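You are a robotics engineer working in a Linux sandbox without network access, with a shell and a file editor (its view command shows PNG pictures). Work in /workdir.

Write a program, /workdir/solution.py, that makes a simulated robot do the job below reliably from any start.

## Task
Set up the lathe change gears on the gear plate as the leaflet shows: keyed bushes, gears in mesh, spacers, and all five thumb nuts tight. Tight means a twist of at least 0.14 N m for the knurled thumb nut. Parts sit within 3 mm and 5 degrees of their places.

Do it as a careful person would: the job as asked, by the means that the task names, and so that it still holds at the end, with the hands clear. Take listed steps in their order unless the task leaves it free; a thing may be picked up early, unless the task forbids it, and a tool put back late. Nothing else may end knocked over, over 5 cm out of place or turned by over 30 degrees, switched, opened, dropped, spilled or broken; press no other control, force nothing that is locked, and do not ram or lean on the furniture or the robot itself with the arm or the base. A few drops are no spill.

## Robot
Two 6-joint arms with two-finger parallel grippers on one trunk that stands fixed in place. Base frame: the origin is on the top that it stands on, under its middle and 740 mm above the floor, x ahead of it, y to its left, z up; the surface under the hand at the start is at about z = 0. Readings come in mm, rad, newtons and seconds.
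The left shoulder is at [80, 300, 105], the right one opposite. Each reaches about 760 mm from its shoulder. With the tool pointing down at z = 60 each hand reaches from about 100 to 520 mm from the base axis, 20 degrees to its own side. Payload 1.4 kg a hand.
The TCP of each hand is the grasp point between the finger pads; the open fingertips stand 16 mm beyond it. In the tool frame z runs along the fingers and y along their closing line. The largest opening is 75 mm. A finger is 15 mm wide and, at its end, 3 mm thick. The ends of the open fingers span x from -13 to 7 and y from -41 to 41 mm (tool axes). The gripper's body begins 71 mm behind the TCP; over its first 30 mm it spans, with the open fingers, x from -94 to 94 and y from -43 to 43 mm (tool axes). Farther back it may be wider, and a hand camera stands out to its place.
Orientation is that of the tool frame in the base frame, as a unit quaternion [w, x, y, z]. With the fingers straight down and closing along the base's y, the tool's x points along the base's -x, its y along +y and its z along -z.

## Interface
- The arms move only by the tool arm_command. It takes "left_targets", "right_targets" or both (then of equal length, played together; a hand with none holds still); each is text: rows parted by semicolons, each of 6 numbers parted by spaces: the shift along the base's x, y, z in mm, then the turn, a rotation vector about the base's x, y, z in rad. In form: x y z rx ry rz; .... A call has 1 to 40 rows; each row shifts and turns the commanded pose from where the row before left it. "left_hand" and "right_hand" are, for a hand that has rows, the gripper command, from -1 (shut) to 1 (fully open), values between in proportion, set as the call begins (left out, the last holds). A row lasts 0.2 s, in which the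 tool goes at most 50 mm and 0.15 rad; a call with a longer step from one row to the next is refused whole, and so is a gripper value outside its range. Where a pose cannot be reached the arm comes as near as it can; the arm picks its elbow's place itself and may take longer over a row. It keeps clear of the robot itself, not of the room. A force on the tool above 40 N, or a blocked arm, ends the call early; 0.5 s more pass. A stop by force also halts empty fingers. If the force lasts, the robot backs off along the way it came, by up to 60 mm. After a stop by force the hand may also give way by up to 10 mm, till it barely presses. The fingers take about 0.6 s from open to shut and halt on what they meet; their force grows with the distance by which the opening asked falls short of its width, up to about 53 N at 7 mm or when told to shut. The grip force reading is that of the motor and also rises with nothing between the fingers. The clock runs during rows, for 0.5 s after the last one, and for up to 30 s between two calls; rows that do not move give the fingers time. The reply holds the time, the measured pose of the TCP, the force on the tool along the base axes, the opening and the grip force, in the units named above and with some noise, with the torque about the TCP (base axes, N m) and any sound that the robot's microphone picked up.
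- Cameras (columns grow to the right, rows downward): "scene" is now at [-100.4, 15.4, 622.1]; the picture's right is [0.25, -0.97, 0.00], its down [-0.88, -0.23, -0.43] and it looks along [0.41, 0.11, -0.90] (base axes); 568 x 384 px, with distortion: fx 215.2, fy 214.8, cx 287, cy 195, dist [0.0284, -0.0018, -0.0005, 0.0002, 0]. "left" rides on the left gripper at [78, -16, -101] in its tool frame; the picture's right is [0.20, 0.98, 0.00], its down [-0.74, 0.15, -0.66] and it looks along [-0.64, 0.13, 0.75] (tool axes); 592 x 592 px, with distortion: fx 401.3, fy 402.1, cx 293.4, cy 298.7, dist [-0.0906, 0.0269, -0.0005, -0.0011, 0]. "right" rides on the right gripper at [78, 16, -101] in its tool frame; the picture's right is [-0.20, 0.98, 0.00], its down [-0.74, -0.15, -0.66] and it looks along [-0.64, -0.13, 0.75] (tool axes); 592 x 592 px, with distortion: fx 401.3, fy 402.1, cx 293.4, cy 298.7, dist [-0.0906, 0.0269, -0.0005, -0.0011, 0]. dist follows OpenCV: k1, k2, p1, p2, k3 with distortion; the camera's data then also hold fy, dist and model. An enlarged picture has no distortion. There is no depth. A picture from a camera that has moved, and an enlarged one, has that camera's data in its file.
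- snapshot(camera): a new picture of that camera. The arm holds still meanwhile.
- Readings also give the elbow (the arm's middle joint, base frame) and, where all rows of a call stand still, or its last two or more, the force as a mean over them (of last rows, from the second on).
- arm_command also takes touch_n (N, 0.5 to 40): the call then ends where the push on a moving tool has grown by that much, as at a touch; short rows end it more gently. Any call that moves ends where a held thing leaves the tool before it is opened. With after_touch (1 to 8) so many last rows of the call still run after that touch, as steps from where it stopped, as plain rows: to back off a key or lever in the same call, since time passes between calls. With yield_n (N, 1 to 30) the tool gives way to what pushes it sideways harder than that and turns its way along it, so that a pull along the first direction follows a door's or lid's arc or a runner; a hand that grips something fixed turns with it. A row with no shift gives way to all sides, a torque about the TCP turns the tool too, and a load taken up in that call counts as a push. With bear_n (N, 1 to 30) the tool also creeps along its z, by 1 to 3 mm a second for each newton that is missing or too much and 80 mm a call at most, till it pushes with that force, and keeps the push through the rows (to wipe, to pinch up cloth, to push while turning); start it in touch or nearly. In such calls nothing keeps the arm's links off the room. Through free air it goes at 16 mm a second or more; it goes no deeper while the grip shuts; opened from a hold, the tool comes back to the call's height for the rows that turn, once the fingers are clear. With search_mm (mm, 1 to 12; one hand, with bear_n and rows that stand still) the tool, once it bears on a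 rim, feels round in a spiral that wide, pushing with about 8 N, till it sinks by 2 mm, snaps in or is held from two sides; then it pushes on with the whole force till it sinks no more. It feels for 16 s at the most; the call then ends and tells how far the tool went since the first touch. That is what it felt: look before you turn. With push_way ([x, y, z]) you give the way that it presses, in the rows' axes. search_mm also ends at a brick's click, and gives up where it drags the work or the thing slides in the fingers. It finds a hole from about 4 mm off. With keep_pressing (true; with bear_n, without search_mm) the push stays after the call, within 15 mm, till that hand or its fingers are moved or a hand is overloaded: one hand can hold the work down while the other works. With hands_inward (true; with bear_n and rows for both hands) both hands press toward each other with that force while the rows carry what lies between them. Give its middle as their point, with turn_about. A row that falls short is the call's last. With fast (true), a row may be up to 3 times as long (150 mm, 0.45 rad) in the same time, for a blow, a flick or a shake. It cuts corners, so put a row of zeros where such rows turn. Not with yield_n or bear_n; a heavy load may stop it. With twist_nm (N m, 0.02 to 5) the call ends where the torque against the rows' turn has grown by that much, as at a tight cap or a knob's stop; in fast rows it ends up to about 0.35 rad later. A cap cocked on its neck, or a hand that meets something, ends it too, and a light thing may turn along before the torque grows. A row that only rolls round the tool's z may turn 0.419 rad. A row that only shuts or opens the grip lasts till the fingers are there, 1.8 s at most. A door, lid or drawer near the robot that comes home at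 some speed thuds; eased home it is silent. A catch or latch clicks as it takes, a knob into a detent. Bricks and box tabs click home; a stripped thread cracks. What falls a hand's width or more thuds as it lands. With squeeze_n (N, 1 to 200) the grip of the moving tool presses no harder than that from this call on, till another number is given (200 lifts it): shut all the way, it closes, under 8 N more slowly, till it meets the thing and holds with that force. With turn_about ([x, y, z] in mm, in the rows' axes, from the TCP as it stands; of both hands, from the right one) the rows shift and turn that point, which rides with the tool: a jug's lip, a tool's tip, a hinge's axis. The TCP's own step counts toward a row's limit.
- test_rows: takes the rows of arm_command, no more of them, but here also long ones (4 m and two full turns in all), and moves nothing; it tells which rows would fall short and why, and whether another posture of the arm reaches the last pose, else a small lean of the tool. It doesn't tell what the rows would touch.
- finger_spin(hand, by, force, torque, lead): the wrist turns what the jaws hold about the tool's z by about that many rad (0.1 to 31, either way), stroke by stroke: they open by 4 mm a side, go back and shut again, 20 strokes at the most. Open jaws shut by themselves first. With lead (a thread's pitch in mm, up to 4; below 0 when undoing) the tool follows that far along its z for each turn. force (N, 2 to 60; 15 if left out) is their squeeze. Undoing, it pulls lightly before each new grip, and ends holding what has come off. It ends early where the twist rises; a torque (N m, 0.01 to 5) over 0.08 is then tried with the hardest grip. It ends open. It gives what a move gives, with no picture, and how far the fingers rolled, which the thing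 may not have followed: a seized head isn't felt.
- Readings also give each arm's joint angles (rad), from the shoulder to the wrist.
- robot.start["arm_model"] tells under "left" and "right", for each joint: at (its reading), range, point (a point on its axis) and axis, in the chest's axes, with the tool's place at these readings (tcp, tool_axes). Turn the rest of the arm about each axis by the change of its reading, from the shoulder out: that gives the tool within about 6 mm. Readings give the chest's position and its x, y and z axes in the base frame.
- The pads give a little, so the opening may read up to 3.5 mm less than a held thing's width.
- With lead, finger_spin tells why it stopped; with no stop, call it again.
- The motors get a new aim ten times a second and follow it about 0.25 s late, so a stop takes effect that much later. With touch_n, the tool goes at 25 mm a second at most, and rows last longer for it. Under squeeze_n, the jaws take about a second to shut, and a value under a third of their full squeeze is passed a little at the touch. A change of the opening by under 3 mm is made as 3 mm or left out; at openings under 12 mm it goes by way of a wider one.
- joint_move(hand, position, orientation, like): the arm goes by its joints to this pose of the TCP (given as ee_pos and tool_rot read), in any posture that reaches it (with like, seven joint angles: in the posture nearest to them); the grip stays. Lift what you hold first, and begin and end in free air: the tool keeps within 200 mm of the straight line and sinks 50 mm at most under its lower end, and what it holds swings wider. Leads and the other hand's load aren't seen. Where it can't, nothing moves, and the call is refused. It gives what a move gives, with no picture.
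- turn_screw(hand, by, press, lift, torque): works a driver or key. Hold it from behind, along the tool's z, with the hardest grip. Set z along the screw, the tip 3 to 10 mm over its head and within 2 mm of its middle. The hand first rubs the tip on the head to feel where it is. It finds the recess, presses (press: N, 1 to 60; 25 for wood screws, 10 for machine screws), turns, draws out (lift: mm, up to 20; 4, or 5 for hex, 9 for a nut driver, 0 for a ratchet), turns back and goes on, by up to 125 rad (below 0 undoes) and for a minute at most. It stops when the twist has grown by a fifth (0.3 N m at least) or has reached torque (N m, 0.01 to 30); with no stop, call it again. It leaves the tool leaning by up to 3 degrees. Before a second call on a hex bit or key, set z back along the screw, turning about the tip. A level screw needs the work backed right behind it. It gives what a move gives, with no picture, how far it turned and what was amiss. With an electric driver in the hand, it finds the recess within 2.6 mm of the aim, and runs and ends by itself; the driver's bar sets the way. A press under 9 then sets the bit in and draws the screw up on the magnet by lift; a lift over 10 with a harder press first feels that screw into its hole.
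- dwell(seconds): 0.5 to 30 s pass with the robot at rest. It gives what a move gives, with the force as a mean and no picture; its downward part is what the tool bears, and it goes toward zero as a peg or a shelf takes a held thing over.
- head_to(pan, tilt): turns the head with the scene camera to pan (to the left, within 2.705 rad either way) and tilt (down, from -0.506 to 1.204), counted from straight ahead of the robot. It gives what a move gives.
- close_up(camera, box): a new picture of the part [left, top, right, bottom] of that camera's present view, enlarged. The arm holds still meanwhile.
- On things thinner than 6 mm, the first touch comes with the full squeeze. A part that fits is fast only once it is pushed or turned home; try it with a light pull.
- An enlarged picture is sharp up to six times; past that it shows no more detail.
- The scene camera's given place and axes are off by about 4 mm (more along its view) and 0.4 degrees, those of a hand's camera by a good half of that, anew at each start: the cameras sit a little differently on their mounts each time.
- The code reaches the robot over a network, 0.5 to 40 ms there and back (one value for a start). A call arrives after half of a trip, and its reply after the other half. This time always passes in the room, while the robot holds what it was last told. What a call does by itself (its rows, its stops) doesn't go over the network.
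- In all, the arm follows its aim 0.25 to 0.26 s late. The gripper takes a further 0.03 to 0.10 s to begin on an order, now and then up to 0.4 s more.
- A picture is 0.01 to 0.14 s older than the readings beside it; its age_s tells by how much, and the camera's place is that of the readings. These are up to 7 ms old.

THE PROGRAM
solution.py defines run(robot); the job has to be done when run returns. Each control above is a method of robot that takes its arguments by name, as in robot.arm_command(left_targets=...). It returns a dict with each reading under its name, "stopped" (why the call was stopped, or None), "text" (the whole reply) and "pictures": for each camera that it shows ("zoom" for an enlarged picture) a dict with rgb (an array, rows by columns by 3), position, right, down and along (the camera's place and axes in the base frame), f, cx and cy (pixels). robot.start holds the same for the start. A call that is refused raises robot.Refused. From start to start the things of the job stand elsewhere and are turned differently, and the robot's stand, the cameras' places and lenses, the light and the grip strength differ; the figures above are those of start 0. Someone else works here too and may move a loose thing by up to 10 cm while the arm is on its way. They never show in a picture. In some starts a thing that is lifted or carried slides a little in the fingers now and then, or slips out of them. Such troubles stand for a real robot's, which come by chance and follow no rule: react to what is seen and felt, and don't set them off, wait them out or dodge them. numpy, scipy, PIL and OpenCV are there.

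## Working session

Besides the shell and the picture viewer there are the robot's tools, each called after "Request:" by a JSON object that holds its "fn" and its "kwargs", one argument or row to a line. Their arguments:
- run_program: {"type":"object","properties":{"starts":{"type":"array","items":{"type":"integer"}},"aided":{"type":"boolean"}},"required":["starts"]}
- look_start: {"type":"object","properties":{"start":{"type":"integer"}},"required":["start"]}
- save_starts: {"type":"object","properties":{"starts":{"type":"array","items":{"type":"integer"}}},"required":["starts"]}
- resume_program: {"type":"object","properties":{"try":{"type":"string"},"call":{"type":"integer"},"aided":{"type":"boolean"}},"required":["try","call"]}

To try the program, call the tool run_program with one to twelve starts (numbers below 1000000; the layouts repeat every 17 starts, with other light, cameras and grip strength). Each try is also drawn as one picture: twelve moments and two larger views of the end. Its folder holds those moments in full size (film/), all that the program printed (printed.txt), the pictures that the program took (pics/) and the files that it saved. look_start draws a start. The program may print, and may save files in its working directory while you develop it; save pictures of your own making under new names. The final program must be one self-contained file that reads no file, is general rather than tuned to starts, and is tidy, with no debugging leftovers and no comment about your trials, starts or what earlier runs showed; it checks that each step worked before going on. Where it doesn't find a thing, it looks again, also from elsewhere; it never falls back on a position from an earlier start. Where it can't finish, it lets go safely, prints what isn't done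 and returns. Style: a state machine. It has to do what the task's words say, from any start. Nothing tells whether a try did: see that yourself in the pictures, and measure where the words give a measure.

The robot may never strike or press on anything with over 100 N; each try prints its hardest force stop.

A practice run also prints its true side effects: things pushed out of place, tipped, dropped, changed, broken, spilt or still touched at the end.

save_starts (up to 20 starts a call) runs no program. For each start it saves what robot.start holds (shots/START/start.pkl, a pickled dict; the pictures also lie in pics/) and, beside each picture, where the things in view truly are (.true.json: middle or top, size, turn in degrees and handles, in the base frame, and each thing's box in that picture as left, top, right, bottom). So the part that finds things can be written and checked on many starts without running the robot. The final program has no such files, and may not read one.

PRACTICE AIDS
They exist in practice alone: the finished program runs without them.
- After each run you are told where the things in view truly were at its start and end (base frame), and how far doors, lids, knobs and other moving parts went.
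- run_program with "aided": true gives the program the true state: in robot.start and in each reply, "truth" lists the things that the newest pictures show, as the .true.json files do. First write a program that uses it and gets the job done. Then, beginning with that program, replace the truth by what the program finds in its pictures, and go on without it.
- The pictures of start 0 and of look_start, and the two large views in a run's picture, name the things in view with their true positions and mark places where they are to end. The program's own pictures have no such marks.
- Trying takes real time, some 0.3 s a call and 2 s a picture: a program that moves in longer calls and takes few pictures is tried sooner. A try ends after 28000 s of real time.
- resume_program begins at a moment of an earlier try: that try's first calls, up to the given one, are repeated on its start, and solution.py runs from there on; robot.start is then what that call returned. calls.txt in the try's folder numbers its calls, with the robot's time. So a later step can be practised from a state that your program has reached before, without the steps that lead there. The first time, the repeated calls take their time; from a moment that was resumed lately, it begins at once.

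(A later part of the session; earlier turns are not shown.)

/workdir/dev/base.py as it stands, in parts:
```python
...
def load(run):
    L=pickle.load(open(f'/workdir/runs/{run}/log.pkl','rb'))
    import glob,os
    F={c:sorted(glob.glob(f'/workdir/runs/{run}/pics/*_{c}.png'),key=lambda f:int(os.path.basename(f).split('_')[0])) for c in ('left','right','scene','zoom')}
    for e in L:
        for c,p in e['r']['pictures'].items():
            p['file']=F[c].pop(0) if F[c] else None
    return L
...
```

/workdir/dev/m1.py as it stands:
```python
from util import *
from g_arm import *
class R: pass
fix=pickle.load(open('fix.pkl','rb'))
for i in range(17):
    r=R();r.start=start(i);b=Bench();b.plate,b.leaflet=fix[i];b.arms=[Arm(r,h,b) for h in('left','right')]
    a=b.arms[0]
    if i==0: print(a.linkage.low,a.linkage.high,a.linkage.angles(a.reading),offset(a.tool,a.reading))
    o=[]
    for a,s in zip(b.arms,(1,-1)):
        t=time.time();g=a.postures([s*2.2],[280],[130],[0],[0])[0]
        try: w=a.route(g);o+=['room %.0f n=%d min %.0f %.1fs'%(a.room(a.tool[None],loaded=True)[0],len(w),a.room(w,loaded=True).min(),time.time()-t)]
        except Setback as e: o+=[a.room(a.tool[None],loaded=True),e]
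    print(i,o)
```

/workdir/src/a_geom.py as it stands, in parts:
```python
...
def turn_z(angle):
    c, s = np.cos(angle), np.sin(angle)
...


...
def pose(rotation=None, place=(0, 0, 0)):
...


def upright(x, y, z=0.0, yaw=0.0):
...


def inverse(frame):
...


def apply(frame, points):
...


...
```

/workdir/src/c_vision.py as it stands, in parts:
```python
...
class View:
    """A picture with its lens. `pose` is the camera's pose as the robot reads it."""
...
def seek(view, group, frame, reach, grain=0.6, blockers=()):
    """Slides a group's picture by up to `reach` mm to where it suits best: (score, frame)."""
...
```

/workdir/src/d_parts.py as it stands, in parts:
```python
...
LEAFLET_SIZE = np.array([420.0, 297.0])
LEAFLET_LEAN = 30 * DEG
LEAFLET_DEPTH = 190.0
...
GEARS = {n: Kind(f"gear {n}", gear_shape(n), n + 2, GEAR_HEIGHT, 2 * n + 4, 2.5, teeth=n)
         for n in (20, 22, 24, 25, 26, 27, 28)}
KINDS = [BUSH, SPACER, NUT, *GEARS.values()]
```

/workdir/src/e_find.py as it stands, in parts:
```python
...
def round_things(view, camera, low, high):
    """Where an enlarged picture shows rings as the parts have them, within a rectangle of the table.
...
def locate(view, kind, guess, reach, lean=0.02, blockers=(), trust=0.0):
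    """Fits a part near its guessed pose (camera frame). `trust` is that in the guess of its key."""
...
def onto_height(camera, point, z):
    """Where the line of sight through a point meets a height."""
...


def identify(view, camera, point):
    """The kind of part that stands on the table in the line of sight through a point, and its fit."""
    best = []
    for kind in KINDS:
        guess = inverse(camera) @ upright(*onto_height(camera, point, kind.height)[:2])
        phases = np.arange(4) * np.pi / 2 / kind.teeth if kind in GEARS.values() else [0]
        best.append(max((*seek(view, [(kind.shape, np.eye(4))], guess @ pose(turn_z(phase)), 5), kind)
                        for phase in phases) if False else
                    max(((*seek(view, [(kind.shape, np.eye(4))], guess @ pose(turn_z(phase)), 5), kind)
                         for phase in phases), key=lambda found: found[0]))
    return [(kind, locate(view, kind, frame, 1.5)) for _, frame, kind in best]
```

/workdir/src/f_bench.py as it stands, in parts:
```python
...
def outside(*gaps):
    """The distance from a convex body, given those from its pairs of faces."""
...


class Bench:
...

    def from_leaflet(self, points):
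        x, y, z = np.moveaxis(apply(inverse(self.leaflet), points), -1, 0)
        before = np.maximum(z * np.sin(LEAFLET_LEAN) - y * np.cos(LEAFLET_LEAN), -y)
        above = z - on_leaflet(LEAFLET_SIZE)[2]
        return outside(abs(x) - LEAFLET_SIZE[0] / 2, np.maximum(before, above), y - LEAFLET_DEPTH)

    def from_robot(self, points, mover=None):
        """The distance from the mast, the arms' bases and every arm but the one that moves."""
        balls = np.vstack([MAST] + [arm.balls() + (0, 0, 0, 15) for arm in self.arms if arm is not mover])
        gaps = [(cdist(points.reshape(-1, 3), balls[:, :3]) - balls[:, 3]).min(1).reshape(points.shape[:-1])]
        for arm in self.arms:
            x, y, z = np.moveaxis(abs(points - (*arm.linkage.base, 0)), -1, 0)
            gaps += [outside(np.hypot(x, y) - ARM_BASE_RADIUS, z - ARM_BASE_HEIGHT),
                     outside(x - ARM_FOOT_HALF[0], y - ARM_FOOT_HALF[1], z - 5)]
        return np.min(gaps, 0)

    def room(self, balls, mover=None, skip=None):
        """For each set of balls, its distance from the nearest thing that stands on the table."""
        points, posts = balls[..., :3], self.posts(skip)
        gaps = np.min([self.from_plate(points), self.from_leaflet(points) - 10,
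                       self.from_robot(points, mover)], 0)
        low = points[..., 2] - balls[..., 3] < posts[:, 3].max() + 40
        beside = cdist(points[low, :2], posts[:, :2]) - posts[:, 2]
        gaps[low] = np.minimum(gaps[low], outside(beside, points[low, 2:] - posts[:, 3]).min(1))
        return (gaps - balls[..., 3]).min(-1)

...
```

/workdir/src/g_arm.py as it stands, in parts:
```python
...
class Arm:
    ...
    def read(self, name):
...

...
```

View /workdir/tmp/m.png

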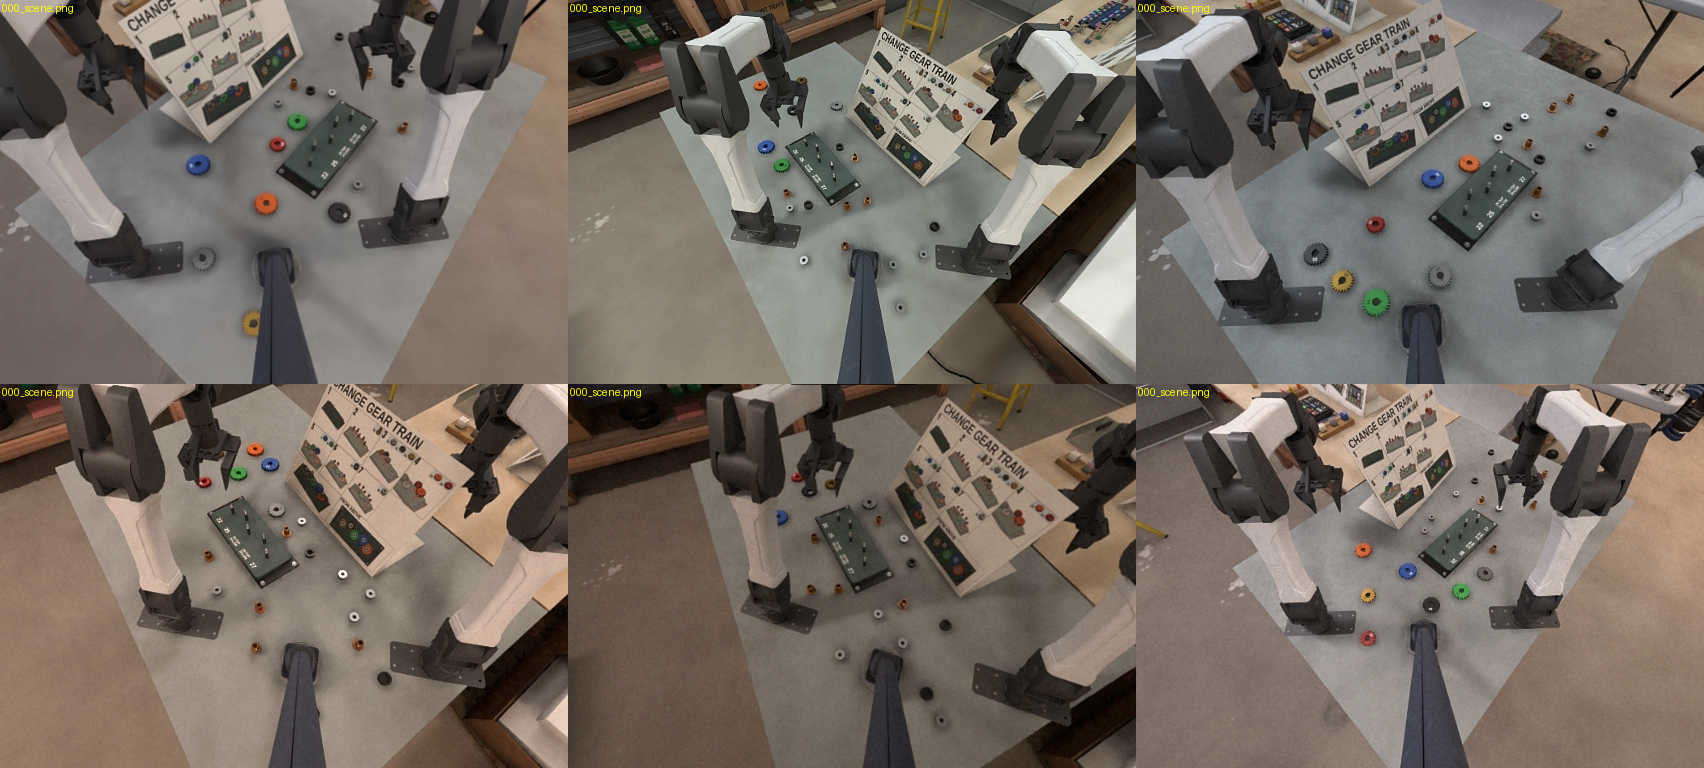

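View /workdir/tmp/m2.png

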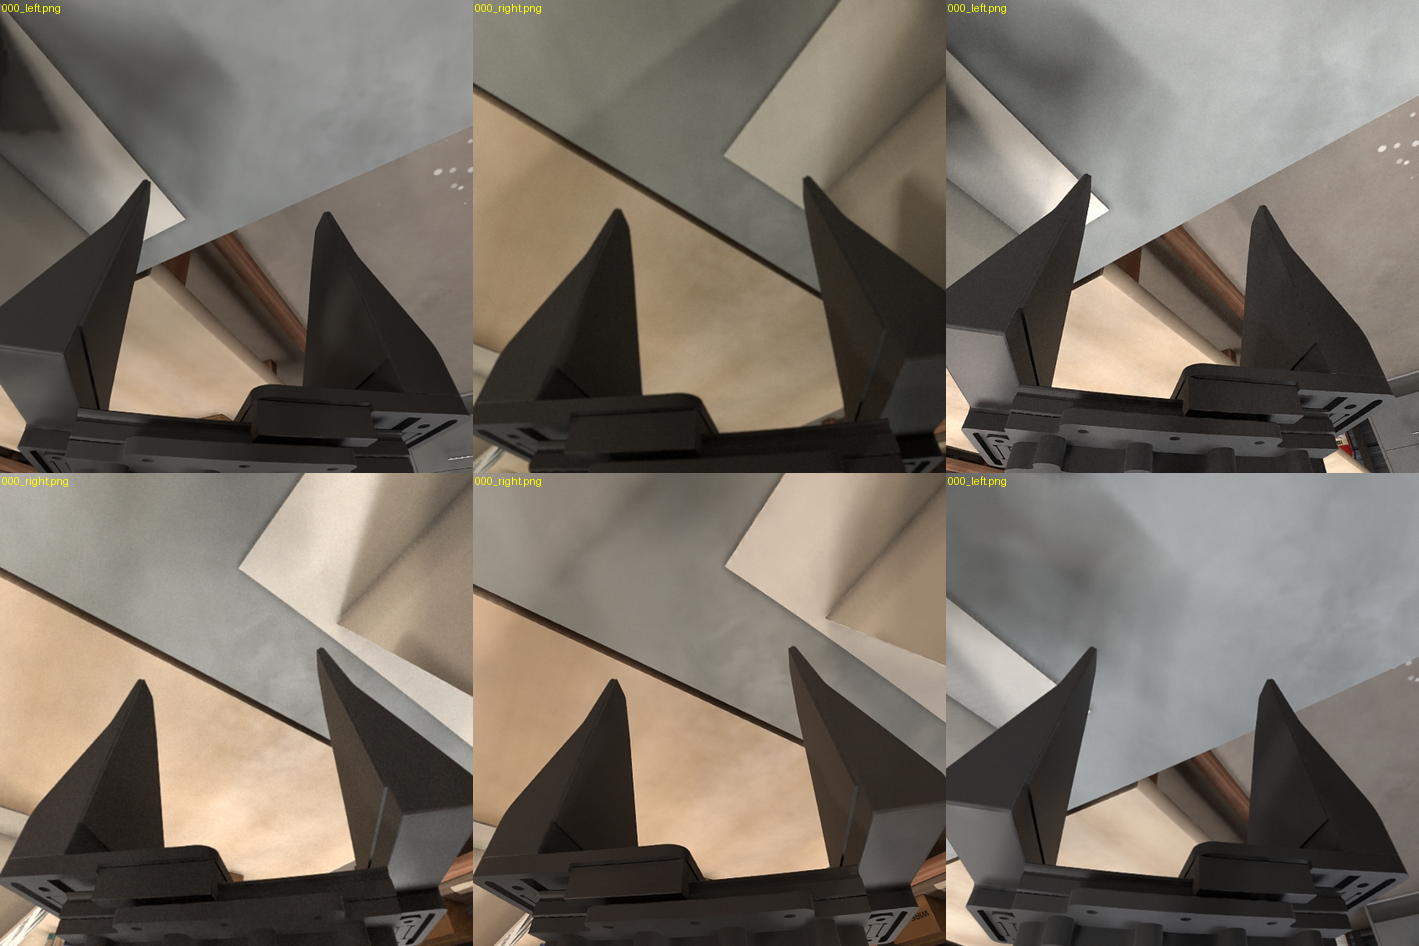

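```bash
cd /workdir; python3 - <<'E'
import re
s=open('src/f_bench.py').read()
a=s.index('    def from_leaflet');b=s.index('    def from_robot')
s=s[:a]+'''    def from_leaflet(self, points):
        x, y, z = np.moveaxis(apply(inverse(self.leaflet), points), -1, 0)
        sine, cosine = np.sin(LEAFLET_LEAN), np.cos(LEAFLET_LEAN)
        beside = abs(x) - LEAFLET_SIZE[0] / 2
        card = outside(beside, abs(z * sine - y * cosine), y * sine + z * cosine - LEAFLET_SIZE[1], -y)
        return np.minimum(card - 12, outside(beside, -y, y - LEAFLET_DEPTH, z) - 4)

'''+s[b:]
s=s.replace('''self.from_leaflet(points) - 10,
                       self.from_robot''','self.from_leaflet(points), self.from_robot')
open('src/f_bench.py','w').write(s)
s=open('src/e_find.py').read()
a=s.index('def identify')
s=s[:a]+'''def identify(view, camera, point):
    """The kinds of part that may stand on the table in the line of sight through a point, with their fits."""
    rough = []
    for kind in KINDS:
        guess = inverse(camera) @ upright(*onto_height(camera, point, kind.height)[:2])
        phases = np.arange(4) * np.pi / 2 / kind.teeth if kind in GEARS.values() else [0]
        tries = [seek(view, [(kind.shape, np.eye(4))], guess @ pose(turn_z(phase)), 5) for phase in phases]
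        rough.append((*max(tries, key=lambda found: found[0]), kind))
    rough.sort(key=lambda found: -found[0])
    return [(kind, score, locate(view, kind, frame, 1.5)) for score, frame, kind in rough[:3]]
'''
open('src/e_find.py','w').write(s)
E
cd dev; python3 m1.py
cat > n1.py <<'E'
from util import *
from g_arm import *
out,tiles,Lr,Rr=pickle.load(open('/workdir/runs/014_start0/out.pkl','rb'))
for j,p in enumerate(tiles[3:]):
    v=View(p);t=time.time()
    c=round_things(v,v.pose,(-300,-900),(900,900))
    for row in c:
        t=time.time();r=identify(v,v.pose,row[1:])
        print(j,row[:3],' | '.join('%s %.2f sh %.2f lk %.2f n%d z%.0f'%(k.name,s,f.share,f.likeness,f.count,(v.pose@f.pose)[2,3]) for k,s,f in r),'%.1fs'%(time.time()-t))
E
python3 n1.py
```

```text
[-3.02 -1.54  0.15 -1.3  -1.54 -2.06] [2.58 2.06 2.81 1.78 1.54 2.06] [-0.01  0.44  1.11  1.61 -0.01 -0.01] [ 0.  0.  0. -0. -0.  0.]
0 ['room 68 n=133 min 68 0.0s', 'room 68 n=137 min 68 0.0s']
1 ['room 68 n=134 min 68 0.0s', 'room 67 n=138 min 67 0.0s']
2 ['room 50 n=134 min 50 0.0s', 'room 67 n=137 min 67 0.0s']
3 ['room 6 n=133 min 6 0.0s', 'room 67 n=137 min 67 0.0s']
4 ['room 68 n=135 min 68 0.0s', 'room 6 n=137 min 6 0.0s']
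5 ['room 21 n=150 min 21 0.2s', 'room 67 n=138 min 67 0.0s']
6 ['room 68 n=134 min 68 0.0s', 'room 67 n=138 min 67 0.0s']
7 ['room 61 n=135 min 61 0.0s', 'room 67 n=139 min 67 0.0s']
8 ['room 68 n=134 min 68 0.0s', 'room 67 n=137 min 67 0.0s']
9 ['room 68 n=135 min 68 0.0s', 'room 69 n=124 min 69 0.0s']
10 ['room 26 n=134 min 26 0.0s', 'room 70 n=89 min 70 0.0s']
11 ['room 34 n=150 min 34 0.2s', 'room 68 n=137 min 68 0.0s']
12 ['room 50 n=133 min 50 0.0s', 'room 67 n=138 min 67 0.0s']
13 ['room 68 n=137 min 68 0.0s', 'room 10 n=137 min 10 0.0s']
14 ['room 61 n=134 min 60 0.0s', 'room 67 n=138 min 67 0.0s']
15 ['room 59 n=134 min 59 0.0s', 'room 68 n=138 min 68 0.0s']
16 ['room 68 n=136 min 68 0.0s', 'room 14 n=137 min 14 0.0s']
0 [  0.51 867.71 594.14] keyed bush 0.17 sh 0.22 lk 0.24 n156 z-4 | spacer 0.17 sh 0.28 lk 0.06 n153 z2 | thumb nut 0.16 sh 0.29 lk 0.17 n128 z-0 0.4s
0 [  0.46 887.71 598.14] spacer 0.17 sh 0.32 lk 0.20 n149 z-0 | keyed bush 0.13 sh 0.16 lk 0.15 n183 z-1 | thumb nut 0.12 sh 0.25 lk 0.07 n133 z-0 0.4s
0 [  0.58 868.71 621.14] thumb nut 0.23 sh 0.38 lk 0.25 n130 z-0 | keyed bush 0.20 sh 0.32 lk 0.25 n156 z-2 | spacer 0.12 sh 0.28 lk 0.09 n153 z2 0.4s
0 [  0.45 838.71 625.14] thumb nut 0.20 sh 0.33 lk 0.22 n135 z-3 | keyed bush 0.14 sh 0.21 lk 0.04 n171 z-2 | spacer 0.08 sh 0.20 lk 0.10 n153 z-2 0.4s
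0 [  0.47 857.71 646.14] thumb nut 0.22 sh 0.35 lk 0.24 n132 z-1 | keyed bush 0.16 sh 0.16 lk 0.17 n158 z-3 | spacer 0.12 sh 0.22 lk 0.06 n153 z4 0.3s
0 [  0.72 846.71 664.14] keyed bush 0.25 sh 0.19 lk 0.31 n170 z-2 | thumb nut 0.22 sh 0.26 lk 0.24 n133 z2 | spacer 0.16 sh 0.25 lk -0.05 n155 z3 0.3s
0 [  0.46 866.71 675.14] spacer 0.29 sh 0.50 lk 0.22 n154 z-6 | thumb nut 0.23 sh 0.42 lk 0.25 n130 z-2 | keyed bush 0.19 sh 0.23 lk 0.24 n186 z-4 0.2s
1 [  0.43 419.09 523.78] spacer 0.24 sh 0.54 lk 0.28 n155 z-16 | thumb nut 0.15 sh 0.38 lk 0.15 n146 z-9 | keyed bush 0.12 sh 0.31 lk 0.13 n218 z-0 0.3s
1 [  0.7  441.09 543.78] keyed bush 0.44 sh 0.36 lk 0.51 n211 z11 | gear 27 0.32 sh 0.81 lk 0.41 n395 z-4 | gear 26 0.29 sh 0.72 lk 0.33 n388 z4 0.3s
1 [  0.63 320.09 597.78] keyed bush 0.51 sh 0.42 lk 0.47 n219 z-5 | gear 20 0.45 sh 0.85 lk 0.51 n315 z-1 | spacer 0.27 sh 0.35 lk 0.16 n161 z45 0.3s
1 [  0.43 242.09 872.78] thumb nut 0.14 sh 0.25 lk 0.15 n150 z-5 | spacer 0.12 sh 0.23 lk 0.16 n155 z0 | keyed bush 0.12 sh 0.21 lk 0.17 n212 z-6 0.3s
2 [  0.44 -96.75 691.34] keyed bush 0.18 sh 0.26 lk 0.14 n262 z2 | thumb nut 0.17 sh 0.33 lk 0.15 n150 z-9 | spacer 0.16 sh 0.38 lk 0.17 n164 z-3 0.3s
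2 [  0.45 -76.75 700.34] spacer 0.17 sh 0.40 lk 0.18 n165 z3 | thumb nut 0.14 sh 0.30 lk 0.17 n149 z5 | keyed bush 0.14 sh 0.27 lk 0.15 n255 z-2 0.3s
2 [  0.44 -59.75 708.34] thumb nut 0.15 sh 0.32 lk 0.15 n148 z7 | keyed bush 0.14 sh 0.21 lk 0.13 n276 z25 | spacer 0.13 sh 0.29 lk 0.08 n167 z4 0.3s
2 [  0.52 -82.75 735.34] keyed bush 0.31 sh 0.42 lk 0.38 n265 z-4 | spacer 0.26 sh 0.41 lk 0.30 n143 z-7 | thumb nut 0.17 sh 0.34 lk 0.17 n140 z-5 0.3s
2 [  0.43 -30.75 740.34] keyed bush 0.15 sh 0.19 lk 0.12 n262 z-2 | spacer 0.12 sh 0.29 lk 0.11 n157 z3 | gear 20 0.10 sh 0.28 lk 0.10 n314 z3 0.3s
4 [  0.81 590.27 -23.68] spacer 0.37 sh 0.61 lk 0.29 n118 z-4 | thumb nut 0.36 sh 0.37 lk 0.34 n124 z-12 | keyed bush 0.33 sh 0.47 lk 0.34 n137 z-5 0.4s
4 [  0.83 846.27  -8.68] spacer 0.47 sh 0.65 lk 0.47 n155 z-8 | thumb nut 0.38 sh 0.54 lk 0.47 n142 z-30 | keyed bush 0.36 sh 0.43 lk 0.33 n174 z4 0.3s
4 [  0.56 827.27  -7.68] keyed bush 0.24 sh 0.35 lk 0.28 n176 z6 | spacer 0.21 sh 0.53 lk 0.22 n152 z-5 | thumb nut 0.15 sh 0.44 lk 0.13 n142 z9 0.3s
4 [  0.78 606.27   3.32] spacer 0.40 sh 0.63 lk 0.42 n158 z-25 | thumb nut 0.38 sh 0.52 lk 0.31 n143 z-5 | keyed bush 0.35 sh 0.41 lk 0.37 n184 z8 0.3s
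4 [  0.53 733.27   7.32] spacer 0.37 sh 0.57 lk 0.37 n158 z-14 | keyed bush 0.23 sh 0.50 lk 0.21 n191 z-0 | thumb nut 0.22 sh 0.61 lk 0.24 n142 z-8 0.3s
4 [  0.47 825.27   8.32] keyed bush 0.19 sh 0.27 lk 0.19 n184 z6 | thumb nut 0.10 sh 0.31 lk -0.02 n134 z2 | spacer 0.10 sh 0.37 lk 0.09 n155 z-5 0.3s
4 [  0.45 760.27   9.32] keyed bush 0.34 sh 0.49 lk 0.26 n192 z11 | thumb nut 0.17 sh 0.48 lk 0.17 n142 z10 | spacer 0.15 sh 0.53 lk 0.15 n155 z1 0.3s
4 [  0.55 660.27  18.32] spacer 0.23 sh 0.60 lk 0.28 n159 z-11 | thumb nut 0.22 sh 0.59 lk 0.26 n143 z-3 | keyed bush 0.20 sh 0.41 lk 0.23 n196 z-17 0.3s
4 [  0.54 748.27  20.32] keyed bush 0.29 sh 0.57 lk 0.30 n201 z22 | spacer 0.21 sh 0.51 lk 0.25 n155 z-1 | thumb nut 0.16 sh 0.45 lk 0.17 n143 z3 0.3s
4 [  0.53 771.27  21.32] thumb nut 0.24 sh 0.44 lk 0.20 n142 z-9 | spacer 0.19 sh 0.48 lk 0.20 n153 z-8 | keyed bush 0.19 sh 0.43 lk 0.12 n191 z-3 0.3s
4 [  0.78 586.27  27.32] spacer 0.42 sh 0.51 lk 0.43 n160 z-8 | thumb nut 0.39 sh 0.47 lk 0.40 n146 z-9 | keyed bush 0.36 sh 0.42 lk 0.39 n188 z-3 0.3s
4 [  0.44 458.27  37.32] keyed bush 0.20 sh 0.00 lk 0.20 n0 z-0 | thumb nut 0.16 sh 0.00 lk 0.17 n20 z-0 | spacer 0.10 sh 0.32 lk 0.07 n22 z-4 0.3s
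4 [  0.56 745.27  40.32] keyed bush 0.28 sh 0.50 lk 0.24 n184 z-4 | spacer 0.22 sh 0.50 lk 0.28 n162 z3 | thumb nut 0.15 sh 0.50 lk 0.10 n142 z-5 0.4s
4 [  0.59 767.27  41.32] keyed bush 0.28 sh 0.52 lk 0.25 n193 z-3 | thumb nut 0.26 sh 0.47 lk 0.23 n141 z1 | spacer 0.24 sh 0.48 lk 0.25 n152 z-5 0.4s
4 [  0.44 541.27  51.32] spacer 0.18 sh 0.37 lk 0.11 n164 z9 | thumb nut 0.17 sh 0.38 lk 0.16 n145 z2 | keyed bush 0.17 sh 0.49 lk 0.16 n207 z-3 0.4s
4 [  0.52 778.27  54.32] keyed bush 0.23 sh 0.39 lk 0.20 n193 z-3 | thumb nut 0.22 sh 0.50 lk 0.22 n143 z-2 | spacer 0.13 sh 0.58 lk 0.12 n149 z2 0.4s
4 [  0.54 630.27  60.32] keyed bush 0.23 sh 0.36 lk 0.11 n184 z-6 | thumb nut 0.21 sh 0.41 lk 0.19 n141 z2 | gear 22 0.11 sh 0.32 lk 0.12 n340 z9 0.3s
4 [  0.56 654.27  63.32] spacer 0.22 sh 0.55 lk 0.23 n160 z-1 | thumb nut 0.19 sh 0.52 lk 0.19 n147 z-6 | keyed bush 0.17 sh 0.54 lk 0.19 n182 z-13 0.4s
4 [  0.5  773.27  70.32] keyed bush 0.26 sh 0.46 lk 0.25 n193 z-3 | thumb nut 0.17 sh 0.44 lk 0.21 n140 z-2 | spacer 0.11 sh 0.33 lk 0.12 n153 z-3 0.4s
4 [  0.45 590.27 104.32] keyed bush 0.16 sh 0.33 lk 0.18 n180 z9 | thumb nut 0.15 sh 0.37 lk 0.16 n143 z-6 | gear 22 0.07 sh 0.30 lk 0.05 n338 z-2 0.3s
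4 [  0.47 842.27 104.32] thumb nut 0.18 sh 0.43 lk 0.18 n141 z5 | keyed bush 0.16 sh 0.33 lk 0.12 n187 z-9 | gear 20 0.12 sh 0.35 lk 0.10 n275 z-2 0.3s
4 [  0.45 534.27 112.32] keyed bush 0.20 sh 0.40 lk 0.16 n205 z-15 | thumb nut 0.15 sh 0.35 lk 0.06 n143 z8 | spacer 0.12 sh 0.45 lk 0.15 n161 z-2 0.4s
4 [  0.47 597.27 121.32] keyed bush 0.16 sh 0.39 lk 0.21 n187 z12 | gear 20 0.11 sh 0.33 lk 0.11 n313 z16 | gear 22 0.11 sh 0.28 lk 0.12 n336 z-22 0.4s
4 [  0.64 832.27 123.32] spacer 0.46 sh 0.62 lk 0.50 n154 z-4 | thumb nut 0.33 sh 0.58 lk 0.42 n137 z-40 | keyed bush 0.25 sh 0.32 lk 0.28 n174 z17 0.4s
4 [  0.52 722.27 128.32] spacer 0.43 sh 0.61 lk 0.41 n160 z-4 | keyed bush 0.25 sh 0.48 lk 0.28 n194 z5 | thumb nut 0.23 sh 0.50 lk 0.19 n143 z-5 0.4s
4 [  0.65 583.27 139.32] spacer 0.56 sh 0.66 lk 0.61 n155 z-14 | thumb nut 0.31 sh 0.55 lk 0.25 n143 z-11 | keyed bush 0.29 sh 0.43 lk 0.26 n204 z-12 0.4s
4 [  0.53 603.27 143.32] keyed bush 0.43 sh 0.58 lk 0.37 n209 z-27 | thumb nut 0.22 sh 0.44 lk 0.26 n147 z-11 | spacer 0.21 sh 0.62 lk 0.26 n156 z-19 0.4s
4 [  0.62 737.27 143.32] keyed bush 0.36 sh 0.48 lk 0.37 n194 z26 | spacer 0.30 sh 0.49 lk 0.35 n152 z-9 | thumb nut 0.23 sh 0.49 lk 0.20 n143 z3 0.4s
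4 [  0.69 733.27 162.32] keyed bush 0.36 sh 0.49 lk 0.35 n182 z-3 | spacer 0.25 sh 0.40 lk 0.28 n158 z11 | thumb nut 0.19 sh 0.45 lk 0.18 n141 z9 0.4s
4 [  0.63 617.27 167.32] spacer 0.50 sh 0.64 lk 0.55 n158 z23 | thumb nut 0.34 sh 0.51 lk 0.36 n141 z-18 | keyed bush 0.27 sh 0.51 lk 0.20 n189 z3 0.4s
4 [  0.44 742.27 177.32] keyed bush 0.23 sh 0.48 lk 0.26 n202 z12 | spacer 0.16 sh 0.53 lk 0.24 n156 z-8 | gear 20 0.11 sh 0.42 lk 0.10 n312 z2 0.4s
4 [  0.54 764.27 181.32] thumb nut 0.27 sh 0.50 lk 0.29 n139 z5 | spacer 0.23 sh 0.46 lk 0.21 n147 z-6 | keyed bush 0.18 sh 0.42 lk 0.27 n172 z-0 0.4s
4 [  0.53 735.27 192.32] spacer 0.29 sh 0.58 lk 0.28 n158 z6 | keyed bush 0.25 sh 0.50 lk 0.21 n200 z-6 | thumb nut 0.18 sh 0.51 lk 0.18 n141 z9 0.4s
4 [  0.5  759.27 195.32] keyed bush 0.27 sh 0.36 lk 0.29 n177 z-0 | thumb nut 0.22 sh 0.46 lk 0.23 n141 z4 | spacer 0.12 sh 0.53 lk 0.15 n154 z-4 0.4s
4 [  0.55 609.27 197.32] spacer 0.44 sh 0.67 lk 0.46 n149 z-7 | thumb nut 0.31 sh 0.55 lk 0.32 n141 z4 | keyed bush 0.29 sh 0.57 lk 0.24 n204 z-14 0.4s
4 [  0.5  614.27 222.32] spacer 0.27 sh 0.61 lk 0.32 n162 z-6 | keyed bush 0.16 sh 0.46 lk 0.17 n184 z2 | thumb nut 0.14 sh 0.64 lk 0.16 n141 z-10 0.4s
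4 [  0.71 629.27 225.32] thumb nut 0.25 sh 0.62 lk 0.27 n143 z0 | keyed bush 0.25 sh 0.59 lk 0.28 n197 z-12 | spacer 0.23 sh 0.46 lk 0.27 n147 z-8 0.4s
4 [  0.44 808.27 233.32] keyed bush 0.16 sh 0.34 lk 0.15 n175 z-4 | spacer 0.13 sh 0.24 lk 0.08 n152 z-2 | gear 20 0.11 sh 0.29 lk 0.12 n304 z7 0.3s
4 [  0.47 826.27 237.32] thumb nut 0.23 sh 0.52 lk 0.25 n139 z-3 | spacer 0.20 sh 0.44 lk 0.20 n152 z2 | keyed bush 0.20 sh 0.31 lk 0.15 n180 z-8 0.3s
4 [  0.54 599.27 244.32] spacer 0.35 sh 0.66 lk 0.40 n160 z3 | keyed bush 0.24 sh 0.54 lk 0.24 n175 z4 | thumb nut 0.22 sh 0.61 lk 0.19 n142 z1 0.3s
4 [  0.53 688.27 245.32] spacer 0.45 sh 0.60 lk 0.42 n156 z-4 | keyed bush 0.26 sh 0.49 lk 0.32 n183 z-25 | thumb nut 0.21 sh 0.52 lk 0.23 n141 z-2 0.3s
4 [  0.6  620.27 250.32] keyed bush 0.38 sh 0.67 lk 0.39 n208 z-21 | thumb nut 0.29 sh 0.51 lk 0.24 n142 z-4 | spacer 0.27 sh 0.51 lk 0.31 n157 z-11 0.4s
4 [  0.74 813.27 253.32] spacer 0.49 sh 0.59 lk 0.51 n155 z5 | thumb nut 0.35 sh 0.65 lk 0.31 n133 z-13 | keyed bush 0.29 sh 0.42 lk 0.25 n187 z5 0.4s
4 [  0.55 697.27 266.32] keyed bush 0.25 sh 0.53 lk 0.24 n188 z10 | spacer 0.17 sh 0.50 lk 0.17 n159 z3 | thumb nut 0.16 sh 0.49 lk 0.19 n142 z-3 0.3s
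4 [  0.5  798.27 269.32] keyed bush 0.14 sh 0.26 lk 0.10 n184 z-5 | gear 20 0.14 sh 0.33 lk 0.11 n301 z-1 | gear 22 0.13 sh 0.23 lk 0.09 n326 z1 0.2s
4 [  0.7  726.27 273.32] spacer 0.36 sh 0.52 lk 0.32 n161 z-4 | thumb nut 0.32 sh 0.70 lk 0.31 n142 z6 | keyed bush 0.29 sh 0.53 lk 0.18 n191 z-1 0.3s
4 [  0.44 819.27 273.32] gear 20 0.16 sh 0.42 lk 0.15 n291 z6 | gear 22 0.14 sh 0.43 lk 0.16 n286 z-3 | keyed bush 0.12 sh 0.20 lk 0.12 n191 z8 0.2s
4 [  0.45 707.27 278.32] keyed bush 0.16 sh 0.47 lk 0.21 n171 z3 | gear 20 0.10 sh 0.46 lk 0.11 n312 z-10 | thumb nut 0.10 sh 0.47 lk 0.09 n141 z-5 0.2s
4 [  0.52 691.27 286.32] spacer 0.28 sh 0.54 lk 0.31 n149 z12 | keyed bush 0.24 sh 0.40 lk 0.24 n208 z19 | gear 22 0.14 sh 0.35 lk 0.13 n339 z7 0.3s
4 [  0.7  808.27 289.32] spacer 0.46 sh 0.52 lk 0.45 n159 z-3 | thumb nut 0.32 sh 0.59 lk 0.32 n138 z-9 | keyed bush 0.26 sh 0.24 lk 0.17 n190 z0 0.3s
4 [  0.63 721.27 295.32] keyed bush 0.37 sh 0.49 lk 0.37 n192 z-33 | thumb nut 0.28 sh 0.70 lk 0.32 n142 z0 | spacer 0.27 sh 0.52 lk 0.27 n159 z-1 0.3s
4 [  0.42 792.27 302.32] keyed bush 0.16 sh 0.27 lk 0.11 n181 z14 | thumb nut 0.09 sh 0.40 lk 0.06 n133 z-10 | gear 20 0.09 sh 0.24 lk 0.08 n270 z-8 0.2s
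4 [  0.48 702.27 304.32] keyed bush 0.27 sh 0.43 lk 0.15 n181 z21 | spacer 0.20 sh 0.65 lk 0.23 n157 z2 | thumb nut 0.16 sh 0.53 lk 0.14 n145 z8 0.3s
4 [  0.46 699.27 323.32] spacer 0.30 sh 0.51 lk 0.26 n151 z-9 | keyed bush 0.25 sh 0.54 lk 0.23 n197 z-5 | thumb nut 0.17 sh 0.45 lk 0.17 n141 z-3 0.3s
4 [  0.43 791.27 362.32] keyed bush 0.16 sh 0.30 lk 0.18 n183 z-4 | spacer 0.09 sh 0.39 lk 0.13 n158 z-5 | thumb nut 0.09 sh 0.26 lk 0.12 n142 z1 0.3s
4 [  0.5  528.27 382.32] keyed bush 0.26 sh 0.43 lk 0.26 n206 z-13 | thumb nut 0.22 sh 0.48 lk 0.22 n144 z3 | spacer 0.22 sh 0.45 lk 0.14 n163 z4 0.3s
4 [  0.66 541.27 390.32] keyed bush 0.40 sh 0.48 lk 0.37 n206 z-2 | gear 28 0.35 sh 0.82 lk 0.40 n412 z-2 | spacer 0.29 sh 0.39 lk 0.30 n156 z13 0.3s
4 [  0.5  867.27 593.32] spacer 0.17 sh 0.23 lk 0.17 n152 z2 | keyed bush 0.17 sh 0.22 lk 0.24 n157 z-4 | thumb nut 0.16 sh 0.27 lk 0.12 n130 z-1 0.3s
4 [  0.46 887.27 598.32] spacer 0.16 sh 0.33 lk 0.20 n150 z-1 | keyed bush 0.12 sh 0.16 lk 0.15 n182 z-1 | thumb nut 0.12 sh 0.26 lk 0.06 n132 z-0 0.3s
4 [  0.43 840.27 612.32] thumb nut 0.21 sh 0.29 lk 0.24 n110 z-3 | keyed bush 0.14 sh 0.12 lk 0.02 n130 z-0 | spacer 0.06 sh 0.30 lk 0.04 n80 z8 0.3s
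4 [  0.57 868.27 621.32] thumb nut 0.24 sh 0.39 lk 0.24 n95 z-0 | keyed bush 0.21 sh 0.21 lk 0.22 n127 z-4 | spacer 0.10 sh 0.40 lk 0.01 n42 z-0 0.2s
5 [  0.68 241.62  19.41] keyed bush 0.42 sh 0.47 lk 0.39 n218 z-21 | thumb nut 0.35 sh 0.51 lk 0.38 n142 z-28 | spacer 0.30 sh 0.42 lk 0.39 n163 z-43 0.4s
5 [  0.74 341.62  19.41] thumb nut 0.38 sh 0.46 lk 0.41 n143 z-3 | keyed bush 0.36 sh 0.51 lk 0.42 n213 z-25 | spacer 0.28 sh 0.49 lk 0.42 n157 z-63 0.4s
5 [  0.54 432.62  35.41] spacer 0.43 sh 0.48 lk 0.45 n155 z-14 | thumb nut 0.24 sh 0.48 lk 0.26 n141 z-1 | keyed bush 0.18 sh 0.25 lk 0.20 n200 z-8 0.4s
5 [  0.89 456.62  37.41] keyed bush 0.73 sh 0.72 lk 0.75 n202 z-16 | thumb nut 0.26 sh 0.37 lk 0.28 n145 z-2 | gear 20 0.13 sh 0.26 lk 0.13 n307 z-20 0.4s
5 [  0.97 423.62  87.41] thumb nut 0.53 sh 0.82 lk 0.54 n142 z-5 | spacer 0.51 sh 0.55 lk 0.51 n163 z2 | keyed bush 0.45 sh 0.39 lk 0.37 n228 z-4 0.4s
5 [  0.42 536.62 111.41] spacer 0.14 sh 0.55 lk 0.19 n106 z1 | keyed bush 0.14 sh 0.43 lk 0.09 n109 z-5 | thumb nut 0.13 sh 0.40 lk 0.02 n77 z2 0.4s
5 [  0.99 153.62 128.41] thumb nut 0.54 sh 0.88 lk 0.58 n145 z-15 | spacer 0.51 sh 0.36 lk 0.50 n165 z-3 | keyed bush 0.39 sh 0.35 lk 0.38 n226 z15 0.4s
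5 [  0.71 437.62 156.41] keyed bush 0.40 sh 0.47 lk 0.37 n191 z-4 | gear 24 0.35 sh 0.84 lk 0.40 n368 z-1 | gear 25 0.28 sh 0.75 lk 0.35 n376 z-18 0.4s
5 [  0.69 240.62 297.41] thumb nut 0.28 sh 0.44 lk 0.31 n145 z-2 | keyed bush 0.26 sh 0.43 lk 0.21 n242 z-22 | spacer 0.26 sh 0.54 lk 0.31 n166 z-33 0.4s
5 [  0.55 341.62 297.41] keyed bush 0.23 sh 0.34 lk 0.21 n211 z-3 | thumb nut 0.22 sh 0.37 lk 0.27 n138 z-21 | spacer 0.15 sh 0.28 lk 0.10 n162 z-15 0.4s
5 [  0.69 439.62 375.41] gear 25 0.37 sh 0.82 lk 0.47 n371 z-3 | keyed bush 0.34 sh 0.42 lk 0.29 n187 z-4 | gear 24 0.32 sh 0.73 lk 0.37 n368 z4 0.4s
5 [  0.49 527.62 383.41] keyed bush 0.25 sh 0.53 lk 0.20 n163 z-4 | thumb nut 0.21 sh 0.47 lk 0.21 n120 z5 | spacer 0.20 sh 0.43 lk 0.16 n104 z11 0.4s
5 [  0.67 254.62 389.41] gear 26 0.36 sh 0.90 lk 0.43 n395 z-1 | keyed bush 0.34 sh 0.45 lk 0.36 n215 z20 | gear 25 0.29 sh 0.74 lk 0.35 n386 z3 0.4s
6 [  0.81  87.93 -21.34] thumb nut 0.44 sh 0.91 lk 0.52 n106 z-21 | spacer 0.34 sh 0.54 lk 0.34 n90 z8 | keyed bush 0.31 sh 0.51 lk 0.26 n166 z30 0.4s
6 [  0.98 153.93 127.66] thumb nut 0.55 sh 0.87 lk 0.59 n135 z-16 | spacer 0.52 sh 0.41 lk 0.50 n155 z11 | keyed bush 0.38 sh 0.34 lk 0.37 n222 z23 0.4s
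6 [  0.44 113.93 339.66] spacer 0.26 sh 0.39 lk 0.25 n163 z-8 | thumb nut 0.19 sh 0.37 lk 0.22 n145 z-2 | keyed bush 0.09 sh 0.32 lk 0.09 n227 z32 0.4s
8 [   0.85  472.42 -274.18] keyed bush 0.44 sh 0.71 lk 0.42 n113 z-5 | thumb nut 0.25 sh 0.39 lk 0.26 n97 z-0 | spacer 0.12 sh 0.34 lk 0.11 n86 z-2 0.4s
8 [   0.5   649.42 -109.18] keyed bush 0.24 sh 0.35 lk 0.14 n195 z-17 | thumb nut 0.18 sh 0.38 lk 0.13 n143 z-4 | spacer 0.13 sh 0.35 lk 0.17 n151 z-9 0.3s
8 [   0.54  557.42 -103.18] thumb nut 0.20 sh 0.33 lk 0.11 n141 z-11 | keyed bush 0.20 sh 0.36 lk 0.10 n205 z-8 | spacer 0.17 sh 0.38 lk 0.19 n160 z-22 0.3s
8 [  0.76 595.42 -77.18] spacer 0.54 sh 0.54 lk 0.55 n153 z-25 | thumb nut 0.47 sh 0.57 lk 0.45 n147 z-33 | keyed bush 0.33 sh 0.40 lk 0.36 n197 z26 0.3s
8 [  0.81 610.42 -53.18] spacer 0.51 sh 0.48 lk 0.53 n157 z-4 | thumb nut 0.41 sh 0.45 lk 0.23 n141 z-22 | keyed bush 0.35 sh 0.35 lk 0.37 n213 z-7 0.3s
8 [  0.43 593.42 -50.18] keyed bush 0.16 sh 0.24 lk 0.08 n177 z8 | spacer 0.13 sh 0.39 lk 0.11 n157 z-3 | thumb nut 0.12 sh 0.22 lk 0.11 n143 z22 0.3s
8 [  0.81 590.42 -23.18] spacer 0.46 sh 0.50 lk 0.40 n159 z-10 | thumb nut 0.41 sh 0.37 lk 0.28 n145 z-23 | keyed bush 0.34 sh 0.37 lk 0.33 n205 z-13 0.3s
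8 [  0.58 827.42  -8.18] keyed bush 0.25 sh 0.36 lk 0.29 n176 z6 | spacer 0.21 sh 0.52 lk 0.24 n153 z-9 | thumb nut 0.15 sh 0.42 lk 0.14 n142 z2 0.3s
8 [  0.79 846.42  -8.18] spacer 0.45 sh 0.65 lk 0.44 n147 z-8 | thumb nut 0.40 sh 0.58 lk 0.48 n141 z-29 | keyed bush 0.34 sh 0.44 lk 0.32 n177 z3 0.3s
8 [  0.78 606.42   3.82] spacer 0.41 sh 0.66 lk 0.40 n161 z-11 | thumb nut 0.37 sh 0.53 lk 0.33 n146 z-0 | keyed bush 0.34 sh 0.37 lk 0.38 n186 z4 0.3s
8 [  0.52 733.42   7.82] spacer 0.37 sh 0.58 lk 0.39 n146 z-16 | keyed bush 0.22 sh 0.55 lk 0.19 n194 z2 | thumb nut 0.21 sh 0.62 lk 0.23 n140 z-8 0.3s
8 [  0.46 825.42   7.82] keyed bush 0.17 sh 0.26 lk 0.20 n184 z5 | thumb nut 0.09 sh 0.31 lk 0.11 n141 z-8 | gear 20 0.08 sh 0.26 lk 0.07 n294 z-13 0.3s
8 [  0.45 760.42   8.82] keyed bush 0.35 sh 0.61 lk 0.36 n201 z-27 | thumb nut 0.18 sh 0.48 lk 0.16 n142 z11 | spacer 0.14 sh 0.55 lk 0.15 n153 z-13 0.4s
8 [  0.57 659.42  17.82] spacer 0.25 sh 0.61 lk 0.30 n160 z-11 | thumb nut 0.22 sh 0.63 lk 0.24 n142 z-3 | keyed bush 0.19 sh 0.52 lk 0.22 n181 z19 0.3s
8 [  0.55 748.42  19.82] keyed bush 0.28 sh 0.56 lk 0.30 n201 z21 | spacer 0.24 sh 0.51 lk 0.27 n154 z-2 | thumb nut 0.16 sh 0.52 lk 0.17 n141 z0 0.3s
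8 [  0.52 771.42  21.82] thumb nut 0.23 sh 0.44 lk 0.24 n141 z-9 | keyed bush 0.20 sh 0.43 lk 0.16 n188 z-0 | spacer 0.17 sh 0.48 lk 0.19 n152 z-8 0.3s
8 [  0.77 585.42  27.82] spacer 0.42 sh 0.53 lk 0.35 n161 z12 | thumb nut 0.39 sh 0.47 lk 0.41 n144 z-5 | keyed bush 0.34 sh 0.40 lk 0.34 n200 z9 0.2s
8 [  0.44 458.42  36.82] keyed bush 0.20 sh 0.00 lk 0.20 n0 z-0 | thumb nut 0.16 sh 0.00 lk 0.18 n22 z-0 | spacer 0.10 sh 0.32 lk 0.07 n22 z-4 0.2s
8 [  0.53 745.42  39.82] keyed bush 0.27 sh 0.47 lk 0.22 n179 z-4 | spacer 0.23 sh 0.51 lk 0.28 n142 z2 | thumb nut 0.14 sh 0.48 lk 0.11 n143 z-5 0.2s
8 [  0.56 767.42  41.82] keyed bush 0.30 sh 0.47 lk 0.27 n195 z2 | thumb nut 0.27 sh 0.46 lk 0.25 n141 z2 | spacer 0.25 sh 0.53 lk 0.24 n135 z5 0.3s
8 [  0.48 778.42  54.82] keyed bush 0.19 sh 0.51 lk 0.14 n107 z5 | thumb nut 0.17 sh 0.54 lk 0.19 n69 z-3 | spacer 0.15 sh 0.57 lk 0.14 n54 z0 0.2s
9 [   0.84  357.1  -289.89] keyed bush 0.69 sh 0.74 lk 0.73 n218 z-11 | thumb nut 0.20 sh 0.45 lk 0.24 n143 z7 | spacer 0.15 sh 0.42 lk 0.20 n156 z-13 0.3s
9 [   0.87  303.1  -276.89] keyed bush 0.70 sh 0.69 lk 0.73 n218 z-12 | thumb nut 0.25 sh 0.39 lk 0.28 n145 z3 | spacer 0.24 sh 0.44 lk 0.27 n162 z-6 0.3s
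9 [   0.48  339.1  -276.89] spacer 0.32 sh 0.49 lk 0.38 n157 z-20 | thumb nut 0.20 sh 0.43 lk 0.20 n145 z-15 | keyed bush 0.14 sh 0.29 lk 0.17 n221 z1 0.2s
9 [   0.85  472.1  -273.89] keyed bush 0.71 sh 0.78 lk 0.74 n210 z-11 | thumb nut 0.21 sh 0.38 lk 0.24 n142 z-18 | gear 20 0.14 sh 0.26 lk 0.11 n311 z-9 0.2s
9 [   0.54  285.1  -263.89] spacer 0.40 sh 0.53 lk 0.46 n156 z-27 | thumb nut 0.27 sh 0.40 lk 0.28 n146 z16 | keyed bush 0.19 sh 0.29 lk 0.21 n210 z-4 0.3s
9 [   0.44  449.1  -262.89] spacer 0.30 sh 0.52 lk 0.36 n156 z-14 | thumb nut 0.15 sh 0.41 lk 0.15 n143 z16 | keyed bush 0.10 sh 0.20 lk 0.10 n208 z-8 0.3s
9 [   0.87  398.1  -212.89] keyed bush 0.71 sh 0.73 lk 0.75 n213 z-9 | thumb nut 0.27 sh 0.41 lk 0.29 n141 z1 | spacer 0.17 sh 0.41 lk 0.19 n160 z-8 0.3s
9 [   0.6   377.1  -203.89] spacer 0.41 sh 0.54 lk 0.42 n164 z-19 | thumb nut 0.29 sh 0.43 lk 0.29 n141 z18 | keyed bush 0.14 sh 0.31 lk 0.13 n220 z2 0.3s
9 [   0.85  327.1  -178.89] thumb nut 0.48 sh 0.79 lk 0.51 n143 z4 | spacer 0.46 sh 0.52 lk 0.46 n166 z-1 | keyed bush 0.30 sh 0.40 lk 0.30 n230 z-4 0.3s
9 [   0.75  411.1  -156.89] spacer 0.76 sh 0.93 lk 0.78 n161 z-6 | keyed bush 0.34 sh 0.37 lk 0.31 n208 z35 | thumb nut 0.34 sh 0.56 lk 0.36 n144 z-10 0.5s
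9 [  0.74 377.1  -91.89] spacer 0.73 sh 0.95 lk 0.78 n165 z-5 | keyed bush 0.36 sh 0.39 lk 0.30 n213 z48 | thumb nut 0.35 sh 0.55 lk 0.35 n143 z-33 0.5s
9 [  0.76 293.1  -89.89] spacer 0.74 sh 0.94 lk 0.79 n162 z-4 | thumb nut 0.40 sh 0.50 lk 0.35 n143 z-32 | keyed bush 0.35 sh 0.43 lk 0.38 n200 z9 0.2s
9 [  0.82 140.1  -71.89] thumb nut 0.51 sh 0.83 lk 0.54 n142 z-21 | spacer 0.48 sh 0.53 lk 0.48 n169 z-19 | keyed bush 0.33 sh 0.40 lk 0.31 n218 z-14 0.2s
9 [  0.68 242.1   18.11] keyed bush 0.40 sh 0.49 lk 0.41 n213 z-28 | thumb nut 0.36 sh 0.52 lk 0.39 n142 z-23 | spacer 0.30 sh 0.53 lk 0.35 n167 z-17 0.3s
9 [  0.75 341.1   19.11] keyed bush 0.39 sh 0.45 lk 0.41 n217 z-13 | thumb nut 0.36 sh 0.42 lk 0.38 n144 z3 | spacer 0.26 sh 0.50 lk 0.38 n156 z-23 0.3s
9 [  0.52 433.1   34.11] spacer 0.41 sh 0.56 lk 0.47 n158 z-17 | thumb nut 0.24 sh 0.37 lk 0.25 n143 z3 | keyed bush 0.19 sh 0.31 lk 0.21 n196 z-5 0.3s
9 [  0.88 457.1   37.11] keyed bush 0.72 sh 0.77 lk 0.74 n200 z-12 | thumb nut 0.25 sh 0.38 lk 0.27 n141 z0 | gear 20 0.12 sh 0.29 lk 0.12 n241 z-12 0.3s
10 [  0.81 139.48 -71.93] thumb nut 0.51 sh 0.85 lk 0.54 n144 z-20 | spacer 0.49 sh 0.54 lk 0.50 n167 z-9 | keyed bush 0.35 sh 0.38 lk 0.32 n207 z-11 0.3s
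10 [  0.93  88.48 -20.93] spacer 0.51 sh 0.46 lk 0.51 n167 z-14 | thumb nut 0.49 sh 0.86 lk 0.58 n141 z-24 | keyed bush 0.36 sh 0.33 lk 0.32 n223 z7 0.3s
10 [  0.44 -20.52  29.07] keyed bush 0.29 sh 0.33 lk 0.26 n211 z19 | spacer 0.22 sh 0.44 lk 0.24 n124 z2 | thumb nut 0.12 sh 0.34 lk 0.14 n122 z-21 0.2s
12 [   0.57  462.32 -822.  ] keyed bush 0.22 sh 0.55 lk 0.24 n101 z-4 | thumb nut 0.16 sh 0.39 lk 0.16 n83 z1 | spacer 0.11 sh 0.41 lk 0.11 n116 z3 0.3s
13 [   0.49  451.56 -884.  ] keyed bush 0.22 sh 0.33 lk 0.28 n194 z-5 | thumb nut 0.16 sh 0.37 lk 0.18 n136 z2 | gear 20 0.11 sh 0.29 lk 0.11 n277 z-8 0.2s
13 [   0.57  462.56 -822.  ] thumb nut 0.20 sh 0.36 lk 0.20 n138 z1 | spacer 0.15 sh 0.41 lk 0.19 n156 z10 | keyed bush 0.15 sh 0.41 lk 0.20 n197 z-17 0.3s
13 [   0.43  263.56 -678.  ] keyed bush 0.12 sh 0.29 lk 0.09 n204 z-6 | thumb nut 0.11 sh 0.27 lk 0.10 n148 z-1 | gear 22 0.11 sh 0.18 lk 0.12 n342 z-11 0.2s
13 [   0.59  264.56 -554.  ] spacer 0.28 sh 0.44 lk 0.33 n162 z-8 | keyed bush 0.27 sh 0.37 lk 0.29 n202 z-3 | thumb nut 0.21 sh 0.37 lk 0.22 n145 z-4 0.3s
14 [   0.44   42.71 -746.41] spacer 0.25 sh 0.48 lk 0.32 n157 z-26 | thumb nut 0.19 sh 0.40 lk 0.23 n146 z7 | keyed bush 0.12 sh 0.33 lk 0.13 n257 z4 0.3s
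14 [   0.43   32.71 -729.41] spacer 0.14 sh 0.33 lk 0.16 n163 z22 | gear 20 0.12 sh 0.38 lk 0.12 n326 z10 | gear 22 0.11 sh 0.30 lk 0.08 n345 z10 0.2s
14 [   0.52  -57.29 -719.41] thumb nut 0.22 sh 0.47 lk 0.22 n150 z-12 | spacer 0.22 sh 0.49 lk 0.29 n162 z-11 | keyed bush 0.20 sh 0.38 lk 0.24 n264 z1 0.3s
14 [   0.47  -40.29 -718.41] spacer 0.27 sh 0.50 lk 0.25 n161 z2 | keyed bush 0.27 sh 0.41 lk 0.21 n242 z14 | thumb nut 0.21 sh 0.53 lk 0.21 n148 z5 0.3s
14 [   0.43  -10.29 -712.41] thumb nut 0.15 sh 0.42 lk 0.19 n151 z-10 | spacer 0.14 sh 0.46 lk 0.23 n155 z8 | keyed bush 0.12 sh 0.24 lk 0.07 n256 z-18 0.2s
14 [   0.48   36.71 -710.41] thumb nut 0.16 sh 0.26 lk 0.18 n145 z4 | keyed bush 0.16 sh 0.29 lk 0.19 n247 z27 | gear 20 0.10 sh 0.23 lk 0.09 n326 z9 0.2s
14 [   0.43   -1.29 -693.41] spacer 0.14 sh 0.35 lk 0.12 n155 z5 | gear 20 0.12 sh 0.27 lk 0.11 n323 z-4 | keyed bush 0.11 sh 0.23 lk 0.14 n244 z18 0.3s
14 [   0.59   75.71 -578.41] keyed bush 0.27 sh 0.22 lk 0.27 n221 z1 | spacer 0.21 sh 0.32 lk 0.24 n161 z-6 | thumb nut 0.18 sh 0.37 lk 0.19 n150 z-2 0.3s
```

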